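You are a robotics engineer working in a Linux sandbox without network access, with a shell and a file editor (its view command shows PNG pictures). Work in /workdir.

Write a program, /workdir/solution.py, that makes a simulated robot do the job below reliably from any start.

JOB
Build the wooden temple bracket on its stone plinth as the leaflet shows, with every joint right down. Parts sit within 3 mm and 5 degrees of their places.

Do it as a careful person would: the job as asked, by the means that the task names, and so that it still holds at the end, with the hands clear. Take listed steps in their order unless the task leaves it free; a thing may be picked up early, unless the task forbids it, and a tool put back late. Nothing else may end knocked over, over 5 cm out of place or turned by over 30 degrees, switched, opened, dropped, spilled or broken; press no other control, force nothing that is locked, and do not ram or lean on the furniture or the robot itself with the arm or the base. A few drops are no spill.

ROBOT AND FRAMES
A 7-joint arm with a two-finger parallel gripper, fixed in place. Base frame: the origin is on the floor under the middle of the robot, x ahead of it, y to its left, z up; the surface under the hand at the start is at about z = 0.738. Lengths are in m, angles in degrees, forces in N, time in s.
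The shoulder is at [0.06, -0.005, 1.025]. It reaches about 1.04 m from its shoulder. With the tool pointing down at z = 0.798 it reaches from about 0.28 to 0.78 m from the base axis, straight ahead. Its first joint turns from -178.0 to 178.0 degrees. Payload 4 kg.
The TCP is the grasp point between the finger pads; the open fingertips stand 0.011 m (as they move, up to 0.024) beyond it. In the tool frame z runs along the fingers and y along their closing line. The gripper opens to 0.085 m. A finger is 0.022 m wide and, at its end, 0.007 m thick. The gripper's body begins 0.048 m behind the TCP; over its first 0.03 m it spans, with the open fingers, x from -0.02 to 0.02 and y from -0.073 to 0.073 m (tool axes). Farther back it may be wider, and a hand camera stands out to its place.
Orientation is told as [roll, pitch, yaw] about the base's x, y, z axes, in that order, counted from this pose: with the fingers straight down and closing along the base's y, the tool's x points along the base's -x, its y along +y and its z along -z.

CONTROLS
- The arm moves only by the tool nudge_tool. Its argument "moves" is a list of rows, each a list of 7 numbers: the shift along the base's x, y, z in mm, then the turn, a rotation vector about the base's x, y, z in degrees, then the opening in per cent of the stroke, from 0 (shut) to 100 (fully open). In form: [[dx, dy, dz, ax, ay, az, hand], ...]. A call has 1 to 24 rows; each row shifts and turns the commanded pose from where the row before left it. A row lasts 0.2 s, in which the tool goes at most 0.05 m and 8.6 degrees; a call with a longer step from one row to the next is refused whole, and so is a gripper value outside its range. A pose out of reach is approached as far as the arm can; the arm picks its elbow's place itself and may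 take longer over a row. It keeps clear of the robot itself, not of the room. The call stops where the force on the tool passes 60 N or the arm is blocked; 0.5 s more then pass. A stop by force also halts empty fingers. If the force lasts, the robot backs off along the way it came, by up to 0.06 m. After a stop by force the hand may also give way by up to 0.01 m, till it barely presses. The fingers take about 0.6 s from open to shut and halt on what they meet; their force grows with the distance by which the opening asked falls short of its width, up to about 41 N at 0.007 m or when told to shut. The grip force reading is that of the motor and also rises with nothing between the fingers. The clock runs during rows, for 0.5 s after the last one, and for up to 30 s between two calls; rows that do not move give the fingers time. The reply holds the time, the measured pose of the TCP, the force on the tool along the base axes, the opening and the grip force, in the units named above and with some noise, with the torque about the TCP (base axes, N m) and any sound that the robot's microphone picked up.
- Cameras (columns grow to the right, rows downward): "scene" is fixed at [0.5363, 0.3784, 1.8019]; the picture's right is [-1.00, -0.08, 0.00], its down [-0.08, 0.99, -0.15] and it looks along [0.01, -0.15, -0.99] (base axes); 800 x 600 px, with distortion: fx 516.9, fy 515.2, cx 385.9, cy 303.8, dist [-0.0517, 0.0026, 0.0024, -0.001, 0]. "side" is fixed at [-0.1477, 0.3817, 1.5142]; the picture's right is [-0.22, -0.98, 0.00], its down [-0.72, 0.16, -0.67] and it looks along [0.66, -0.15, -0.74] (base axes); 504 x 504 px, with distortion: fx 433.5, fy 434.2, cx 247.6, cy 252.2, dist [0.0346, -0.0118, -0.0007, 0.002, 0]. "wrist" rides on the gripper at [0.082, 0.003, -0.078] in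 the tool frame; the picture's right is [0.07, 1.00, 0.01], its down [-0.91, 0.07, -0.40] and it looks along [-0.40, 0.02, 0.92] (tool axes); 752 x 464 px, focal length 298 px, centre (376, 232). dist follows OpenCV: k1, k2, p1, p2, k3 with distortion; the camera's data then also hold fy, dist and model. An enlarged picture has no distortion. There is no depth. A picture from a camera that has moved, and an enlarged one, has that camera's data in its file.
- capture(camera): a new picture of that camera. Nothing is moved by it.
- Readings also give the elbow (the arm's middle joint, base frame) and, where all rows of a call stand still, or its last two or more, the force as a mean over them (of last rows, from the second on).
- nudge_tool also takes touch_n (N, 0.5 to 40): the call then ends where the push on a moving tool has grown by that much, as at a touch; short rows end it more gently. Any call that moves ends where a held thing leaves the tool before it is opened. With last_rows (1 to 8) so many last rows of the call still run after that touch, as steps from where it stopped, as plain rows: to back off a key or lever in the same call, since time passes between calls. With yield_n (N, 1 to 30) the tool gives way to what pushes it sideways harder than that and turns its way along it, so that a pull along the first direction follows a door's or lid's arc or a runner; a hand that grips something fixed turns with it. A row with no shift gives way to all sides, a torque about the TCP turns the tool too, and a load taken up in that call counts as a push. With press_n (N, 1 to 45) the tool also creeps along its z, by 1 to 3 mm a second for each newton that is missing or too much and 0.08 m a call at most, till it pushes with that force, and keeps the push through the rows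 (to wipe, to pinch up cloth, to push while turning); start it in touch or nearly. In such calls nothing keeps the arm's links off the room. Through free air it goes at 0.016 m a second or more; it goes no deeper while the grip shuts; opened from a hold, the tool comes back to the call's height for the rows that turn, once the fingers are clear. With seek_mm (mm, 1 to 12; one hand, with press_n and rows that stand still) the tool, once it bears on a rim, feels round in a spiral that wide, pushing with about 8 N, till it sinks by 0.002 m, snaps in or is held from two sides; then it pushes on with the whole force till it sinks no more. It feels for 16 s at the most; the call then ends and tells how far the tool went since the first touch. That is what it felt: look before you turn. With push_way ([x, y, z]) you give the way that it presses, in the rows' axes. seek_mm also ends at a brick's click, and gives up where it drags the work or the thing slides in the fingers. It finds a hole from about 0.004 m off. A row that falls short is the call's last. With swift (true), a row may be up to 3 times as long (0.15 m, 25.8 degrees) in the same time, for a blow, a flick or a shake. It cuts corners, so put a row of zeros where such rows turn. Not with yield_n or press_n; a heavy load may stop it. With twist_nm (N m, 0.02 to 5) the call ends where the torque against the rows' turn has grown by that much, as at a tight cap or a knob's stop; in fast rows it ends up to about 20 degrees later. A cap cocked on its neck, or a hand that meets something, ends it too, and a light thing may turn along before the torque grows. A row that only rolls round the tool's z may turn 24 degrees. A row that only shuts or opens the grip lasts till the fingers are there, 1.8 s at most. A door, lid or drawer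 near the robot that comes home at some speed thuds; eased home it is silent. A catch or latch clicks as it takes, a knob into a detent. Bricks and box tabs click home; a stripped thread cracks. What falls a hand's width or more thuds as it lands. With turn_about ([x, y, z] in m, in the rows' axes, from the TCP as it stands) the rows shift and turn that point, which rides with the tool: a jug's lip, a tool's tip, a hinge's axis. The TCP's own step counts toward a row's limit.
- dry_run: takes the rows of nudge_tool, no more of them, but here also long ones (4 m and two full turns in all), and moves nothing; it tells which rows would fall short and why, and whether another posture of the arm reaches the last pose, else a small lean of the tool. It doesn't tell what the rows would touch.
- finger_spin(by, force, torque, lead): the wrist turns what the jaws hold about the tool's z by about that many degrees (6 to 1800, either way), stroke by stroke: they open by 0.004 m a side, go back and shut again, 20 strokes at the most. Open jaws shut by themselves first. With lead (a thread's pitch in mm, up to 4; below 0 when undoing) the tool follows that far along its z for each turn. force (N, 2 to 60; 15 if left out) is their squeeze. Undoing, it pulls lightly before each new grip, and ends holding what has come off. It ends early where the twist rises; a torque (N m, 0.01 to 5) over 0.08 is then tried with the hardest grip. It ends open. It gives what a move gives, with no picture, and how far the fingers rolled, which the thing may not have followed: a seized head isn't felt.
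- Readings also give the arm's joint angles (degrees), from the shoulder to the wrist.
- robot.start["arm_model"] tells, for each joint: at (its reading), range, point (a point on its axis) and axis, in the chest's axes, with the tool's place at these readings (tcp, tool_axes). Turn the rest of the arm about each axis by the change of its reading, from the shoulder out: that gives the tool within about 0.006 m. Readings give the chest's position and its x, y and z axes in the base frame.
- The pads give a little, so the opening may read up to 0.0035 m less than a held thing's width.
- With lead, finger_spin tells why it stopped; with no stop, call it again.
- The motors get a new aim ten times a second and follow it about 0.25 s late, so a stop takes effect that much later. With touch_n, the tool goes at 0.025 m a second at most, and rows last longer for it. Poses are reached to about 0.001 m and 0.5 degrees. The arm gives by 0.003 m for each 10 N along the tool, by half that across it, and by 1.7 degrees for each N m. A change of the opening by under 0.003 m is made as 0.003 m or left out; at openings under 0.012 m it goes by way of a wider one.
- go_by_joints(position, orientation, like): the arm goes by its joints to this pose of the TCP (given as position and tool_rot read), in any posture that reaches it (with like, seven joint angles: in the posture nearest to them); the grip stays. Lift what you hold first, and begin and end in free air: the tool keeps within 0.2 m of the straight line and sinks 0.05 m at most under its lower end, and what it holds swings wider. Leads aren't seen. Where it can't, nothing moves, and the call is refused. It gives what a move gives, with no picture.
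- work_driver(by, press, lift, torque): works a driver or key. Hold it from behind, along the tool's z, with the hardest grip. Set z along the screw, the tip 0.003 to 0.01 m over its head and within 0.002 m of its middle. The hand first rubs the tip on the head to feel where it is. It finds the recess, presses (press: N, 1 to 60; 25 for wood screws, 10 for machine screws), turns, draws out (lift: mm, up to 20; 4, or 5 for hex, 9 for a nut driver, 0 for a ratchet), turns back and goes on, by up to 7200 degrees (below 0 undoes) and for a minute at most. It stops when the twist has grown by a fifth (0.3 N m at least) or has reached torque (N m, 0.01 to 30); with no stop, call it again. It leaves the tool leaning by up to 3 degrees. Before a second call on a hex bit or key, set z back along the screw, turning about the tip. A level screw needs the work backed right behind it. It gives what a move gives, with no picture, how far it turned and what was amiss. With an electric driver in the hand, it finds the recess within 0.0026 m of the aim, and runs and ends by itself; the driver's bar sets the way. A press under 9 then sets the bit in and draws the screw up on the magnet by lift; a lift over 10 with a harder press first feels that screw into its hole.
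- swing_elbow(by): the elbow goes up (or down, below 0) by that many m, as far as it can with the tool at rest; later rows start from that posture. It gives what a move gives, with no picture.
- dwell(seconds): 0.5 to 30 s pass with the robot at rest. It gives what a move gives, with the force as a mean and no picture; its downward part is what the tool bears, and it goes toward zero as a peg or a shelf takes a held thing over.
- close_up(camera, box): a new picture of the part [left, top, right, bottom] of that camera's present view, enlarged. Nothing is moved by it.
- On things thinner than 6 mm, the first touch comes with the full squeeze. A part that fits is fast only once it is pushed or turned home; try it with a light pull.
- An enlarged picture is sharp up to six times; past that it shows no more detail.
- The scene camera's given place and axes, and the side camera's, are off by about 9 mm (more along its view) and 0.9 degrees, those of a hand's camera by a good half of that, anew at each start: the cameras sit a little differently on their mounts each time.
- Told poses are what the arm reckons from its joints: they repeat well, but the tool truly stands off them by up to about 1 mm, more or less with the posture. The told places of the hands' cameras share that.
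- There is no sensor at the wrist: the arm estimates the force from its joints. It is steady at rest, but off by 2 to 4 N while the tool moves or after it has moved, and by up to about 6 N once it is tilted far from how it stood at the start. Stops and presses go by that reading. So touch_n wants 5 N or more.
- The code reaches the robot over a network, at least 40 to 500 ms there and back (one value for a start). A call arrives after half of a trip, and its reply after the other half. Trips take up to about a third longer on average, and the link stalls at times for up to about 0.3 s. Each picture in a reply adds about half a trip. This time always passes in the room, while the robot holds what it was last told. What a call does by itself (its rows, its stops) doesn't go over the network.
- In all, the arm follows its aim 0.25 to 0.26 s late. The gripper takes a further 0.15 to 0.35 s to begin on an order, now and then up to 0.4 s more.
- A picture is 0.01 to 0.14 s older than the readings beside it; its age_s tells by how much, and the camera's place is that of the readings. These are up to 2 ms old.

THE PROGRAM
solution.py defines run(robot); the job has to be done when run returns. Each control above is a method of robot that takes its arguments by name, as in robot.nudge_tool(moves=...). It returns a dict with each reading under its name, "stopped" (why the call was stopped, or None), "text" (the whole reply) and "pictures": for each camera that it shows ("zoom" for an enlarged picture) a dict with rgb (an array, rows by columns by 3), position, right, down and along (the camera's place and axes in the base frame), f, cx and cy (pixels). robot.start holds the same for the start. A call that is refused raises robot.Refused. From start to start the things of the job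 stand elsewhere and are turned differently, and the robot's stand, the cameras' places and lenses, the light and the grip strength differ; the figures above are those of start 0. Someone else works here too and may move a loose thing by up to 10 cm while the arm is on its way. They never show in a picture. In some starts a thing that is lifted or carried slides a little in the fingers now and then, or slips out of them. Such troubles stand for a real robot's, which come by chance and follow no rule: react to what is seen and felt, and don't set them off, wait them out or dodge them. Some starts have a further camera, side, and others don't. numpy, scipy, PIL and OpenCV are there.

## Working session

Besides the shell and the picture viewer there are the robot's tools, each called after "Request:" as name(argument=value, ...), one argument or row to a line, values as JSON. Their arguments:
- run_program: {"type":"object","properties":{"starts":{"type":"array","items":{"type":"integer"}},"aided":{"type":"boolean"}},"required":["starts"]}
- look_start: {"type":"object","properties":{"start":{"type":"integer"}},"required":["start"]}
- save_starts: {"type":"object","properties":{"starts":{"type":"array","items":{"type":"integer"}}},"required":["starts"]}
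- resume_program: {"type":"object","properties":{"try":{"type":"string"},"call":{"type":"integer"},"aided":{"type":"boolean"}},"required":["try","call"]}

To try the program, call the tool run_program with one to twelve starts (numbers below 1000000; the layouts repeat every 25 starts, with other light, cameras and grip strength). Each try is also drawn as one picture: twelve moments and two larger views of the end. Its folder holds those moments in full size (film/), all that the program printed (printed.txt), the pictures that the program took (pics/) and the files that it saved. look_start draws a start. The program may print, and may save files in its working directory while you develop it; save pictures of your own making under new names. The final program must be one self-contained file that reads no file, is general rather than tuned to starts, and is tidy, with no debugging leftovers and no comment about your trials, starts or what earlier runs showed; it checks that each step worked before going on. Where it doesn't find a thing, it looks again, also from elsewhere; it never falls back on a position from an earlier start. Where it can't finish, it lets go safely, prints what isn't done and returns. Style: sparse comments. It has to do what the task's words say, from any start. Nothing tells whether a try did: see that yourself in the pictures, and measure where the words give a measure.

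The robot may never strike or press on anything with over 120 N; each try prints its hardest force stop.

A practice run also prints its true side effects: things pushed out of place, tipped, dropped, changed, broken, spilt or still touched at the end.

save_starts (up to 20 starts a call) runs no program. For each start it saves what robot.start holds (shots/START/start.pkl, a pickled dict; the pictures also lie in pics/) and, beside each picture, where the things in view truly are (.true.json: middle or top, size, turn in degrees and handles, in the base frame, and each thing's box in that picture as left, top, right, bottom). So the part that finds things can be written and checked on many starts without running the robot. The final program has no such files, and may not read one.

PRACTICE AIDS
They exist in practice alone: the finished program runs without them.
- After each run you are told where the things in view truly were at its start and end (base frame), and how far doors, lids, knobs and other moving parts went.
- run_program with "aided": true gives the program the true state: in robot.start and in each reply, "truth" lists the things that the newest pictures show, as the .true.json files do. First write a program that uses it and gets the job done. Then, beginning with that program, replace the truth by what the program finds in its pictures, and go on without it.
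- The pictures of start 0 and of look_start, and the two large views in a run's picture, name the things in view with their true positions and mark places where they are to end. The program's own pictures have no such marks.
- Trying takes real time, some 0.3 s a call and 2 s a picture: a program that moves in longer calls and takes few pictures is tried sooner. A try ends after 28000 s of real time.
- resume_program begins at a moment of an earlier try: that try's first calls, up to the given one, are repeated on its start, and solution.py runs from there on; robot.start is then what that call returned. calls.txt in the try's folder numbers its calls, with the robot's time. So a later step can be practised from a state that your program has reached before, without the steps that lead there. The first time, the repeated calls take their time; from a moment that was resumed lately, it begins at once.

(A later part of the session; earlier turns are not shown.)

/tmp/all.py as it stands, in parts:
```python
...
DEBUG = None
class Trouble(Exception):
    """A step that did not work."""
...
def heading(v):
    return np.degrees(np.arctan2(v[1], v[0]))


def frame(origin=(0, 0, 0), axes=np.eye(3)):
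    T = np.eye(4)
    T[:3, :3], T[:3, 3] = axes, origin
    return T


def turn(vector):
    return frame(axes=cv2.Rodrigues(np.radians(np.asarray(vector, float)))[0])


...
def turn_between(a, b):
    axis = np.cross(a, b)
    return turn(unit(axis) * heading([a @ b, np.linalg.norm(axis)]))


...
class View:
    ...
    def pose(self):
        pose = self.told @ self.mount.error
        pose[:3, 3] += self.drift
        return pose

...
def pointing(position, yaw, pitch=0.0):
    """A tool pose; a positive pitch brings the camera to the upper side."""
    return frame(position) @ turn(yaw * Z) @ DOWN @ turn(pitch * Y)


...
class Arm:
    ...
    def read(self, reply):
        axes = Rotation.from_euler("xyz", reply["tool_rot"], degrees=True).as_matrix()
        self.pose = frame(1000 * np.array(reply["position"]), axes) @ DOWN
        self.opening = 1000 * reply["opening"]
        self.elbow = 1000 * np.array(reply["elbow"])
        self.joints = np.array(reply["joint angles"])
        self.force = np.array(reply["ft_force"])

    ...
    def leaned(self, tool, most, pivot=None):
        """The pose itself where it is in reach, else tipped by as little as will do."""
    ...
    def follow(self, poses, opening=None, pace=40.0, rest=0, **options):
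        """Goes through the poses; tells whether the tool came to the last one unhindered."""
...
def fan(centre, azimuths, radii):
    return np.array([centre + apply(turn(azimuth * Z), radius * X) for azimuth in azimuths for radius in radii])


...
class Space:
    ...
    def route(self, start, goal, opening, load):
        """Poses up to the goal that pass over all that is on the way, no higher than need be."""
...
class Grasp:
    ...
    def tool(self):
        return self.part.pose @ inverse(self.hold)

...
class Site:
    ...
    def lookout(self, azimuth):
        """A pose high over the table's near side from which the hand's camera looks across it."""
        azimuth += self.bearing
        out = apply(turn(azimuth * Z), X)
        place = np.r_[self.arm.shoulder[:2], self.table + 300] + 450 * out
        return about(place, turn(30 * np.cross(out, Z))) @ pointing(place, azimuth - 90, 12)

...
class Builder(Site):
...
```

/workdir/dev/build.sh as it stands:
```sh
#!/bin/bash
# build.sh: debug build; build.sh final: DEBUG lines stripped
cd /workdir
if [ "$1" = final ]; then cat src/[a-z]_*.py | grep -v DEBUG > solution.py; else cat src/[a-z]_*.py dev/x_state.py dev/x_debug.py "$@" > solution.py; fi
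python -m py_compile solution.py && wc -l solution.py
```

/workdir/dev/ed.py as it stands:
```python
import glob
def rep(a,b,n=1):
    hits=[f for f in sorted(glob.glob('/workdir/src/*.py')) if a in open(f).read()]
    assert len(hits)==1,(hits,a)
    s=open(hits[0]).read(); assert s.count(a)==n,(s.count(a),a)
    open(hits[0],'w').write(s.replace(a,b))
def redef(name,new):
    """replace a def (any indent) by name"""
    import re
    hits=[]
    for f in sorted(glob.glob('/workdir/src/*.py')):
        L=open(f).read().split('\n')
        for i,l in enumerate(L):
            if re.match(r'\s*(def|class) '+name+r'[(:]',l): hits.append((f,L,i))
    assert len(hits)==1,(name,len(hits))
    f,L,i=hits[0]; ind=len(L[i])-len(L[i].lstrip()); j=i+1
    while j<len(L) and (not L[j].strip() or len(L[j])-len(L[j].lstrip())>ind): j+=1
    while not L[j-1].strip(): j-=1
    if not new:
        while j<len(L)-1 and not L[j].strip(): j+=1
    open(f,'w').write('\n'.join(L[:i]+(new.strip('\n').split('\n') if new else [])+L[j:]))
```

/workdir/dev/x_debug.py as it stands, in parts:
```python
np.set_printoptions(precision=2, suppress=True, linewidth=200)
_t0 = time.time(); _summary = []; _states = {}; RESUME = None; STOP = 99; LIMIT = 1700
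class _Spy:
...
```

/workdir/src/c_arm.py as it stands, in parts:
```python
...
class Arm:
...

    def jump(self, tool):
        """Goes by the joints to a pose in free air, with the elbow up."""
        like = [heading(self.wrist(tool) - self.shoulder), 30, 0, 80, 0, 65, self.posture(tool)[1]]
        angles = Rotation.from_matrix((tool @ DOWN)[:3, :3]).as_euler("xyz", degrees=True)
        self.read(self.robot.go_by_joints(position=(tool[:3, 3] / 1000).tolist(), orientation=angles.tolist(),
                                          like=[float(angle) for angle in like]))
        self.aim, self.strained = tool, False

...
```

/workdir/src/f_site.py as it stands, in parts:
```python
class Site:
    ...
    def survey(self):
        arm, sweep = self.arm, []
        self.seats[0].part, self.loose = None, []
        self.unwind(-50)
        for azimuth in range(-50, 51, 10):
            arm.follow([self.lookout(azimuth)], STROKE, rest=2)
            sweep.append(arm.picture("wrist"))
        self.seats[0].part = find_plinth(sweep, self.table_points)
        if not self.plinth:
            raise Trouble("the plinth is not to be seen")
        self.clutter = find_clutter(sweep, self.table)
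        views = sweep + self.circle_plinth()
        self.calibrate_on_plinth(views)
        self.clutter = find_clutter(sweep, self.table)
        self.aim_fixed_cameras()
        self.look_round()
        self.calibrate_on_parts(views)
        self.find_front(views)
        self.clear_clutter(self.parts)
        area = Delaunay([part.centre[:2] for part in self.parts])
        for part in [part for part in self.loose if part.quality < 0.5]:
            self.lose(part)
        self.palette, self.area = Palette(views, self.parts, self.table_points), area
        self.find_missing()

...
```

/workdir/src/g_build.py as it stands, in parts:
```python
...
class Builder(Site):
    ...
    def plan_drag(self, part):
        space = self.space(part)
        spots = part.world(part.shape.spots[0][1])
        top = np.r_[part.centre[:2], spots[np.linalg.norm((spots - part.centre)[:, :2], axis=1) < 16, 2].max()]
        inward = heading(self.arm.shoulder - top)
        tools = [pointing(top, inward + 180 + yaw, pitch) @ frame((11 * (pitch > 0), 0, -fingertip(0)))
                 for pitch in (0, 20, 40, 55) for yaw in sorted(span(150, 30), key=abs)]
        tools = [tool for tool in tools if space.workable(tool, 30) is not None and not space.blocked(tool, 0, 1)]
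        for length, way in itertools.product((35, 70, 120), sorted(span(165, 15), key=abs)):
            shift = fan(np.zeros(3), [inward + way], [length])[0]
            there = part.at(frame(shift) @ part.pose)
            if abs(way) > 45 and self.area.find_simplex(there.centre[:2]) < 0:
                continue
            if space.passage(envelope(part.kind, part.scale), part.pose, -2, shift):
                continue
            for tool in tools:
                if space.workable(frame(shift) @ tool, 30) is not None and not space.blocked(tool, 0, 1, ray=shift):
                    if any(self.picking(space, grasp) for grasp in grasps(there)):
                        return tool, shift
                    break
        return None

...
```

```bash
cd /workdir/dev; cat > /tmp/e.py <<'E'
from ed import *
redef('between','')
rep('pointing(top, inward + 180 + yaw, pitch)','pointing(top, inward + yaw, pitch)')
redef('travel','''
    def overhead(self, tool):
        """A pose high over the table, on the tool's side, with the wrist in the middle of its range."""
        azimuth = self.bearing + np.clip(heading(tool[:3, 3] - self.arm.shoulder) - self.bearing, -50, 50)
        return pointing(fan(np.r_[self.arm.shoulder[:2], self.table + 330], [azimuth], [450])[0], azimuth + 180, 20)

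    def travel(self, goal, opening=None):
        arm, space = self.arm, self.space()
        if arm.strained:
            self.unwind(self.overhead(arm.aim))
        widest = arm.opening if opening is None else max(arm.opening, opening)
        try:
            poses = space.route(arm.aim, goal, widest, self.held)
        except Trouble:
            DEBUG and DEBUG('via')
            stops = [arm.aim, self.overhead(arm.aim), self.overhead(goal), goal]
            poses = [pose for a, b in zip(stops, stops[1:]) for pose in space.route(a, b, widest, self.held)]
        opens = opening is not None and opening > arm.opening + 1
        if opens and not arm.follow([poses.pop(0)]) or not arm.follow(poses, opening, rest=2):
            raise Trouble("the hand was stopped on its way")
        if arm.sags():
            arm.raise_elbow()
''')
redef('unwind','''
    def unwind(self, goal):
        """Brings the arm from any posture to a high pose; it goes by its joints only when well clear of all."""
        arm = self.arm
        for _ in range(5):
            if arm.strained:
                arm.follow([arm.aim @ turn(-np.sign(arm.joints[6]) * 6 * Z)])
                arm.raise_elbow()
            above = self.overhead(arm.aim)[:3, 3]
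            if arm.pose[2, 3] > above[2] - (10 if self.held else 75):
                return arm.jump(goal)
            high = arm.leaned(frame(above) @ turn_between(arm.aim[:3, 2], -Z) @ frame(axes=arm.aim[:3, :3]), 45)
            arm.follow(self.space().route(arm.aim, high, arm.opening, self.held))
        raise Trouble("the arm is at the end of a joint")
''')
rep('self.unwind(-50)','self.unwind(self.lookout(-50))')
rep('''    def jump(self, tool):''','''    def sags(self):
        """Whether the hand's turns have swung the elbow far aside."""
        posture = self.posture(self.pose)
        return bool(posture) and posture[0][2] - self.elbow[2] > 90

    def raise_elbow(self):
        with contextlib.suppress(self.robot.Refused):
            DEBUG and DEBUG('!! elbow', self.joints, self.pose[:3, 3])
            self.read(self.robot.swing_elbow(by=0.3))
            DEBUG and DEBUG('!! elbow', self.joints, self.pose[:3, 3])

    def jump(self, tool):''')
E
PYTHONPATH=. python /tmp/e.py; cat > x_elbow.py <<'E'
def build(self):
    arm=self.arm
    def say(t): DEBUG('SAY',t,arm.joints.round(),arm.pose[:3,3],(arm.pose-arm.aim)[:3,3],arm.elbow[2],arm.strained)
    self.unwind(self.lookout(-30)); say('start')
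    P=np.array([470.,0,960])
    self.travel(pointing(P,-90)); say('a')
    arm.follow([arm.aim@turn(10*Z)]); say('roll+10')
    for y in (-180,-270,-355,-440,-520):
        ok=arm.follow([pointing(P,y)],rest=1); say(y)
        if not ok: break
    self.travel(pointing(P,-90)); say('b')
    for y in (0,60,120,180):
        ok=arm.follow([pointing(P,y)],rest=1); say(y)
        if not ok: break
    self.travel(pointing(P,-20)); say('c')
    arm.raise_elbow(); say('up')
    self.travel(pointing(P,20)); say('d')
    arm.raise_elbow(); say('up')
    arm.follow([],rest=2); say('rest')
    self.travel(pointing(P,-20)); say('e')
Builder.build=build
E
cd ..; dev/build.sh dev/x_elbow.py
```

```text
2324 solution.py
```

Request:
run_program(
  starts=[10],
)

```text
start 10: the program ran to its end; ended at 44 s after 23 calls; force stops 0; side effects: none; picture: runs/024_start10/film.png
truly, at the start (base frame, m): stone plinth middle [0.538, 0.29, 0.757], turned 180.0 degrees; round column middle [0.344, 0.206, 0.764], turned 54.0 degrees; large cross block middle [0.637, 0.027, 0.747], turned -153.0 degrees; short blue arm middle [0.322, 0.622, 0.748], turned -77.0 degrees; short green arm middle [0.315, 0.342, 0.747], turned -86.0 degrees; grooved block middle [0.592, -0.073, 0.742], turned 105.0 degrees; grooved block middle [0.721, 0.081, 0.742], turned -37.0 degrees; grooved block middle [0.453, -0.044, 0.742], turned 40.0 degrees; grooved block middle [0.577, 0.169, 0.742], turned 130.0 degrees; small cross block middle [0.592, 0.109, 0.742], turned 10.0 degrees; long blue arm middle [0.516, 0.577, 0.748], turned -179.0 degrees; long green arm middle [0.42, 0.474, 0.747], turned -9.0 degrees; grooved block middle [0.718, 0.155, 0.742], turned 54.0 degrees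; grooved block middle [0.495, 0.052, 0.742], turned -6.0 degrees; grooved block middle [0.41, 0.096, 0.742], turned -46.0 degrees; grooved block middle [0.517, 0.144, 0.742], turned 147.0 degrees
truly, at the end (base frame, m): stone plinth middle [0.538, 0.29, 0.757], turned 180.0 degrees; round column middle [0.344, 0.206, 0.764], turned 54.0 degrees; large cross block middle [0.637, 0.027, 0.747], turned -153.0 degrees; short blue arm middle [0.322, 0.622, 0.748], turned -77.0 degrees; short green arm middle [0.315, 0.342, 0.747], turned -86.0 degrees; grooved block middle [0.592, -0.073, 0.742], turned 105.0 degrees; grooved block middle [0.721, 0.081, 0.742], turned -37.0 degrees; grooved block middle [0.453, -0.044, 0.742], turned 40.0 degrees; grooved block middle [0.577, 0.169, 0.742], turned 130.0 degrees; small cross block middle [0.592, 0.109, 0.742], turned 10.0 degrees; long blue arm middle [0.516, 0.577, 0.748], turned -179.0 degrees; long green arm middle [0.42, 0.474, 0.747], turned -9.0 degrees; grooved block middle [0.718, 0.155, 0.742], turned 54.0 degrees; grooved block middle [0.495, 0.052, 0.742], turned -6.0 degrees; grooved block middle [0.41, 0.096, 0.742], turned -46.0 degrees; grooved block middle [0.517, 0.144, 0.742], turned 147.0 degrees
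arm.aim))
    ~~~~~~~~~~~^^^^^^^^^^^^^^^^^^^^^^^^
  File "solution.py", line 1446, in unwind
    raise Trouble("the arm is at the end of a joint")
<run_path>.Trouble: the arm is at the end of a joint
```

```bash
cd /workdir; cut -c1-200 runs/024_start10/debug.txt
```

```text
  2    8    4 SAY start [-27.   6. -26. 112. -25.  38. 121.] [ 508.8   75.3 1037.9] [ 0.33 -0.19 -0.1 ] 1444.00 False
  3   10    5 SAY a [-12.  20. -17. 100.   7.  61.  83.] [470.1   0.2 960.2] [0. 0. 0.] 1421.00 False
  4   12    6 SAY roll+10 [-11.  20. -15. 100.   6.  61.  74.] [470.1  -0.2 960.1] [ 0.   -0.25 -0.06] 1421.00 False
  5   15    7 SAY -180 [  1.  19.   2. 101.  -1.  61.   1.] [469.7  -0.2 960.4] [-0.05 -0.03  0.07] 1424.00 False
  6   18    9 SAY -270 [ 14.  19.  20. 101.  -8.  62. -82.] [470.    0.2 960. ] [0.   0.02 0.  ] 1421.10 False
  7   22   10 SAY -355 [  28.   21.   38.  102.  -15.   62. -160.] [469.9   0.2 959.7] [-0.01  0.03 -0.04] 1415.80 False
  8   25   12 !! out of reach, approached as far as the arm can: row 10 (row 10: joint 6, 7 at its end (1 is at the shoulder); short by 0.001 m and 7.0 degrees)
  8   25   12 stopped None [ 0.7  0.2 -0.4]
  8   25   12 SAY -440 [  42.   75.  123.  102.  -66.  117. -176.] [469.   -0.2 960.3] [0. 0. 0.] 1129.80 True
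  9   26   13 !! out of reach, approached as far as the arm can: row 1 (row 1: joint 6, 7 at its end (1 is at the shoulder); short by 0.001 m and 6.0 degrees)
  9   26   13 stopped None [ 0.7  0.1 -0.2]
  9   26   13 !! elbow [  42.4   74.8  123.1  102.6  -65.7  117.3 -175.2] [468.4  -1.1 959.2]
 10   27   13 !! out of reach, approached as far as the arm can: row 1
 10   27   13 !! elbow [  42.4   74.8  123.1  102.6  -65.7  117.3 -175.2] [468.3  -1.1 959.1]
 11   28   14 !! out of reach, approached as far as the arm can: row 2 (row 2: joint 6, 7 at its end (1 is at the shoulder); short by 0.02 m and 0.0 degrees)
 11   28   14 stopped None [ 0.4  0.  -1.2]
 12   30   15 !! out of reach, approached as far as the arm can: row 1 (row 1: joint 6, 7 at its end (1 is at the shoulder); short by 0.001 m and 6.0 degrees)
 12   30   15 stopped None [ 0.4  0.4 -1.1]
 12   30   15 !! elbow [  42.2   74.3  123.3  102.1  -65.3  117.4 -175.2] [468.3  -2.8 963.2]
 13   31   15 !! out of reach, approached as far as the arm can: row 1
 13   31   15 !! elbow [  42.2   74.3  123.3  102.1  -65.3  117.4 -175.2] [468.3  -2.7 963.3]
 14   32   16 !! out of reach, approached as far as the arm can: row 2 (row 2: joint 6, 7 at its end (1 is at the shoulder); short by 0.019 m and 0.0 degrees)
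 14   32   16 stopped None [ 0.1  0.3 -1.3]
 15   33   16 !! out of reach, approached as far as the arm can: row 1 (row 1: joint 6, 7 at its end (1 is at the shoulder); short by 0.001 m and 6.0 degrees)
 15   33   16 stopped None [ 0.4  0.4 -1.1]
 15   33   16 !! elbow [  41.9   73.8  123.3  102.   -65.3  117.5 -175.5] [469.1  -3.8 966.4]
 16   35   17 !! out of reach, approached as far as the arm can: row 1
 16   35   17 !! elbow [  42.    73.9  123.3  101.9  -65.3  117.5 -175.4] [469.1  -3.7 966.4]
 17   36   18 !! out of reach, approached as far as the arm can: row 2 (row 2: joint 6, 7 at its end (1 is at the shoulder); short by 0.019 m and 0.0 degrees)
 17   36   18 stopped None [ 0.1 -0.1 -1.2]
 18   37   18 !! out of reach, approached as far as the arm can: row 1 (row 1: joint 6, 7 at its end (1 is at the shoulder); short by 0.001 m and 6.0 degrees)
 18   37   18 stopped None [ 0.3 -0.1 -0.8]
 18   37   18 !! elbow [  41.8   73.4  123.4  101.4  -65.   117.6 -175.4] [469.1  -5.3 969.9]
 19   38   19 !! out of reach, approached as far as the arm can: row 1
 19   38   19 !! elbow [  41.8   73.4  123.4  101.4  -65.   117.6 -175.4] [469.1  -5.2 969.8]
 20   40   20 !! out of reach, approached as far as the arm can: row 2 (row 2: joint 6, 7 at its end (1 is at the shoulder); short by 0.018 m and 0.0 degrees)
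 20   40   20 stopped None [ 0.3 -0.2 -1.3]
 21   41   20 !! out of reach, approached as far as the arm can: row 1 (row 1: joint 6, 7 at its end (1 is at the shoulder); short by 0.001 m and 6.0 degrees)
 21   41   20 stopped None [ 0.6  0.  -1.1]
 21   41   20 !! elbow [  41.7   72.9  123.6  101.6  -64.9  117.4 -175.2] [469.2  -6.9 973. ]
 22   42   21 !! out of reach, approached as far as the arm can: row 1
 22   42   21 !! elbow [  41.7   73.   123.6  101.5  -64.9  117.5 -175.3] [469.2  -6.8 973.1]
 23   44   22 !! out of reach, approached as far as the arm can: row 2 (row 2: joint 6, 7 at its end (1 is at the shoulder); short by 0.018 m and 0.0 degrees)
 23   44   22 stopped None [ 0.7 -0.3 -1.4]
 23   44   22 CRASH Traceback (most recent call last):
  File "solution.py", line 2298, in run
    _run(_spy)
    ~~~~^^^^^^
  File "solution.py", line 2219, in run
    Builder(Arm(robot)).build()
    ~~~~~~~~~~~~~~~~~~~~~~~~~^^
  File "solution.py", line 2314, in build
    self.travel(pointing(P,-90)); say('b')
    ~~~~~~~~~~~^^^^^^^^^^^^^^^^^
  File "solution.py", line 1413, in travel
    self.unwind(self.overhead(arm.aim))
    ~~~~~~~~~~~^^^^^^^^^^^^^^^^^^^^^^^^
  File "solution.py", line 1446, in unwind
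    raise Trouble("the arm is at the end of a joint")
<run_path>.Trouble: the arm is at the end of a joint
```

```bash
cd /workdir; sed -i 's/turn(-np.sign(arm.joints\[6\]) \* 6 \* Z)/turn(np.sign(arm.joints[6]) * 10 * Z)/' src/f_site.py; dev/build.sh dev/x_elbow.py
```

```text
2324 solution.py
```

Request:
run_program(
  starts=[10],
)

```text
start 10: the program ran to its end; ended at 107 s after 33 calls; force stops 0; side effects: none; picture: runs/025_start10/film.png
truly, at the start (base frame, m): stone plinth middle [0.538, 0.29, 0.757], turned 180.0 degrees; round column middle [0.344, 0.206, 0.764], turned 54.0 degrees; large cross block middle [0.637, 0.027, 0.747], turned -153.0 degrees; short blue arm middle [0.322, 0.622, 0.748], turned -77.0 degrees; short green arm middle [0.315, 0.342, 0.747], turned -86.0 degrees; grooved block middle [0.592, -0.073, 0.742], turned 105.0 degrees; grooved block middle [0.721, 0.081, 0.742], turned -37.0 degrees; grooved block middle [0.453, -0.044, 0.742], turned 40.0 degrees; grooved block middle [0.577, 0.169, 0.742], turned 130.0 degrees; small cross block middle [0.592, 0.109, 0.742], turned 10.0 degrees; long blue arm middle [0.516, 0.577, 0.748], turned -179.0 degrees; long green arm middle [0.42, 0.474, 0.747], turned -9.0 degrees; grooved block middle [0.718, 0.155, 0.742], turned 54.0 degrees; grooved block middle [0.495, 0.052, 0.742], turned -6.0 degrees; grooved block middle [0.41, 0.096, 0.742], turned -46.0 degrees; grooved block middle [0.517, 0.144, 0.742], turned 147.0 degrees
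truly, at the end (base frame, m): stone plinth middle [0.538, 0.29, 0.757], turned 180.0 degrees; round column middle [0.344, 0.206, 0.764], turned 54.0 degrees; large cross block middle [0.637, 0.027, 0.747], turned -153.0 degrees; short blue arm middle [0.322, 0.622, 0.748], turned -77.0 degrees; short green arm middle [0.315, 0.342, 0.747], turned -86.0 degrees; grooved block middle [0.592, -0.073, 0.742], turned 105.0 degrees; grooved block middle [0.721, 0.081, 0.742], turned -37.0 degrees; grooved block middle [0.453, -0.044, 0.742], turned 40.0 degrees; grooved block middle [0.577, 0.169, 0.742], turned 130.0 degrees; small cross block middle [0.592, 0.109, 0.742], turned 10.0 degrees; long blue arm middle [0.516, 0.577, 0.748], turned -179.0 degrees; long green arm middle [0.42, 0.474, 0.747], turned -9.0 degrees; grooved block middle [0.718, 0.155, 0.742], turned 54.0 degrees; grooved block middle [0.495, 0.052, 0.742], turned -6.0 degrees; grooved block middle [0.41, 0.096, 0.742], turned -46.0 degrees; grooved block middle [0.517, 0.144, 0.742], turned 147.0 degrees
```

```bash
cd /workdir; grep -v stopped runs/025_start10/debug.txt | sed 's/out of reach, approached as far as the arm can//' | cut -c1-160
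```

```text
  2    8    3 SAY start [-27.   6. -26. 112. -25.  38. 121.] [ 508.8   75.3 1037.9] [ 0.33 -0.19 -0.1 ] 1444.00 False
  3   10    5 SAY a [-13.  20. -17. 100.   6.  61.  84.] [469.6  -0.3 960.2] [0. 0. 0.] 1421.00 False
  4   12    5 SAY roll+10 [-11.  20. -15. 100.   6.  61.  74.] [469.7  -0.2 960.3] [0.06 0.06 0.06] 1422.00 False
  5   15    7 SAY -180 [  1.  19.   1. 100.  -1.  61.   1.] [469.8   0.2 960. ] [-0.03  0.03  0.  ] 1423.00 False
  6   18    8 SAY -270 [ 15.  19.  20. 101.  -7.  61. -83.] [470.2   0.6 959.9] [ 0.02  0.06 -0.01] 1421.80 False
  7   22   10 SAY -355 [  28.   21.   38.  102.  -15.   62. -159.] [470.1  -1.1 959.9] [ 0.01 -0.14 -0.01] 1415.90 False
  8   25   11 !! : row 10 (row 10: joint 6, 7 at its end (1 is at the shoulder); short by 0.001 m and 6.0 degrees)
  8   25   11 SAY -440 [  42.   75.  123.  102.  -66.  118. -175.] [469.   -0.4 959.9] [0. 0. 0.] 1129.00 True
  9   26   12 !! elbow [  45.6   68.6  116.1  102.5  -62.3  108.9 -169.1] [468.9  -1.3 959.3]
 10   28   13 !! : row 1
 10   28   13 !! elbow [  48.9   60.   107.2  102.6  -57.    98.2 -175.1] [468.9  -1.4 959.5]
 11   30   14 !! : row 5 (row 5: joint 6, 7 at its end (1 is at the shoulder); short by 0.013 m and 0.0 degrees)
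 12   31   14 !! elbow [  44.2   58.1  112.1   87.6  -57.1  109.9 -169.6] [ 499.9   -2.3 1034.7]
 13   32   15 !! : row 1
 13   32   15 !! elbow [  46.5   51.5  104.    87.7  -51.3  102.3 -175. ] [ 499.9   -2.3 1035. ]
 15   46   22 SAY b [-24.  22. -32. 100.  13.  62.  77.] [469.2  -0.2 960.1] [0. 0. 0.] 1416.00 False
 16   50   23 SAY 0 [-38.  29. -55.  99.  26.  66. 155.] [470.9  -0.6 960.2] [ 0.08 -0.06  0.02] 1395.90 False
 17   53   24 SAY 60 [ -42.   70. -111.   99.   66.  106.  176.] [470.2   0.3 959.9] [ 0.06  0.09 -0.03] 1175.10 False
 18   54   25 !! : row 2 (row 2: joint 6, 7 at its end (1 is at the shoulder); short by 0.001 m and 7.0 degrees)
 18   54   25 SAY 120 [ -37.   78. -121.  100.   71.  117.  175.] [468.2   1.3 959.5] [0. 0. 0.] 1119.00 True
 19   55   26 !! elbow [ -40.4   71.8 -113.6   99.5   67.3  109.2  169.2] [468.9   1.6 959.2]
 20   57   27 !! : row 1
 20   57   27 !! elbow [ -44.1   63.2 -104.    99.4   61.4   98.2  175.3] [468.8   1.6 959.5]
 21   59   28 !! : row 5 (row 5: joint 6, 7 at its end (1 is at the shoulder); short by 0.013 m and 0.0 degrees)
 22   60   28 !! elbow [ -38.9   61.5 -109.9   84.7   61.9  110.   169.4] [ 499.7    3.  1034.3]
 23   62   29 !! : row 1
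 23   62   29 !! elbow [ -41.3   55.1 -101.6   84.6   55.8  102.5  174.7] [ 499.7    3.3 1034.7]
 26   79   37 SAY c [-33.  26. -47.  99.  21.  64. 139.] [470.9  -0.8 960.3] [0. 0. 0.] 1404.00 False
 26   79   37 !! elbow [-33.3  26.3 -47.3  98.8  21.1  64.5 139.4] [470.9  -0.8 960.3]
 27   81   38 !! : row 1
 27   81   38 !! elbow [-17.   20.8 -22.6  99.4   8.9  61.8 151.3] [470.8  -0.7 960.6]
 27   81   38 SAY up [-17.  21. -23.  99.   9.  62. 151.] [470.8  -0.7 960.6] [-0.1  0.1  0.3] 1419.00 False
 29   92   43 SAY d [  33.   22.   46.  102.  -18.   64. -141.] [471.   -0.4 960.3] [0. 0. 0.] 1412.00 False
 29   92   43 !! elbow [  32.8   22.5   45.7  101.5  -18.    63.5 -140.9] [471.   -0.4 960.3]
 30   94   44 !! : row 1
 30   94   44 !! elbow [  26.5   20.8   36.4  101.2  -14.    62.4 -145.2] [471.2  -0.5 960.5]
 30   94   44 SAY up [  26.   21.   36.  101.  -14.   62. -145.] [471.2  -0.5 960.5] [ 0.2 -0.1  0.2] 1417.20 False
 31   95   45 SAY rest [  26.   21.   36.  101.  -14.   62. -145.] [471.1  -0.5 960.4] [ 0.07 -0.07  0.07] 1416.90 False
 33  106   50 SAY e [-24.  22. -32.  99.  13.  62. 147.] [471.3  -0.3 960.6] [0. 0. 0.] 1414.90 False
```

```bash
cd /workdir; sed -i 's/LIMIT = 1700/LIMIT = 2400/' dev/x_debug.py; dev/build.sh; df -h . | tail -1; du -sh runs
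```

```text
2303 solution.py
/dev/vda        252G  5.6G   76G   7% /
4.0G	runs
```

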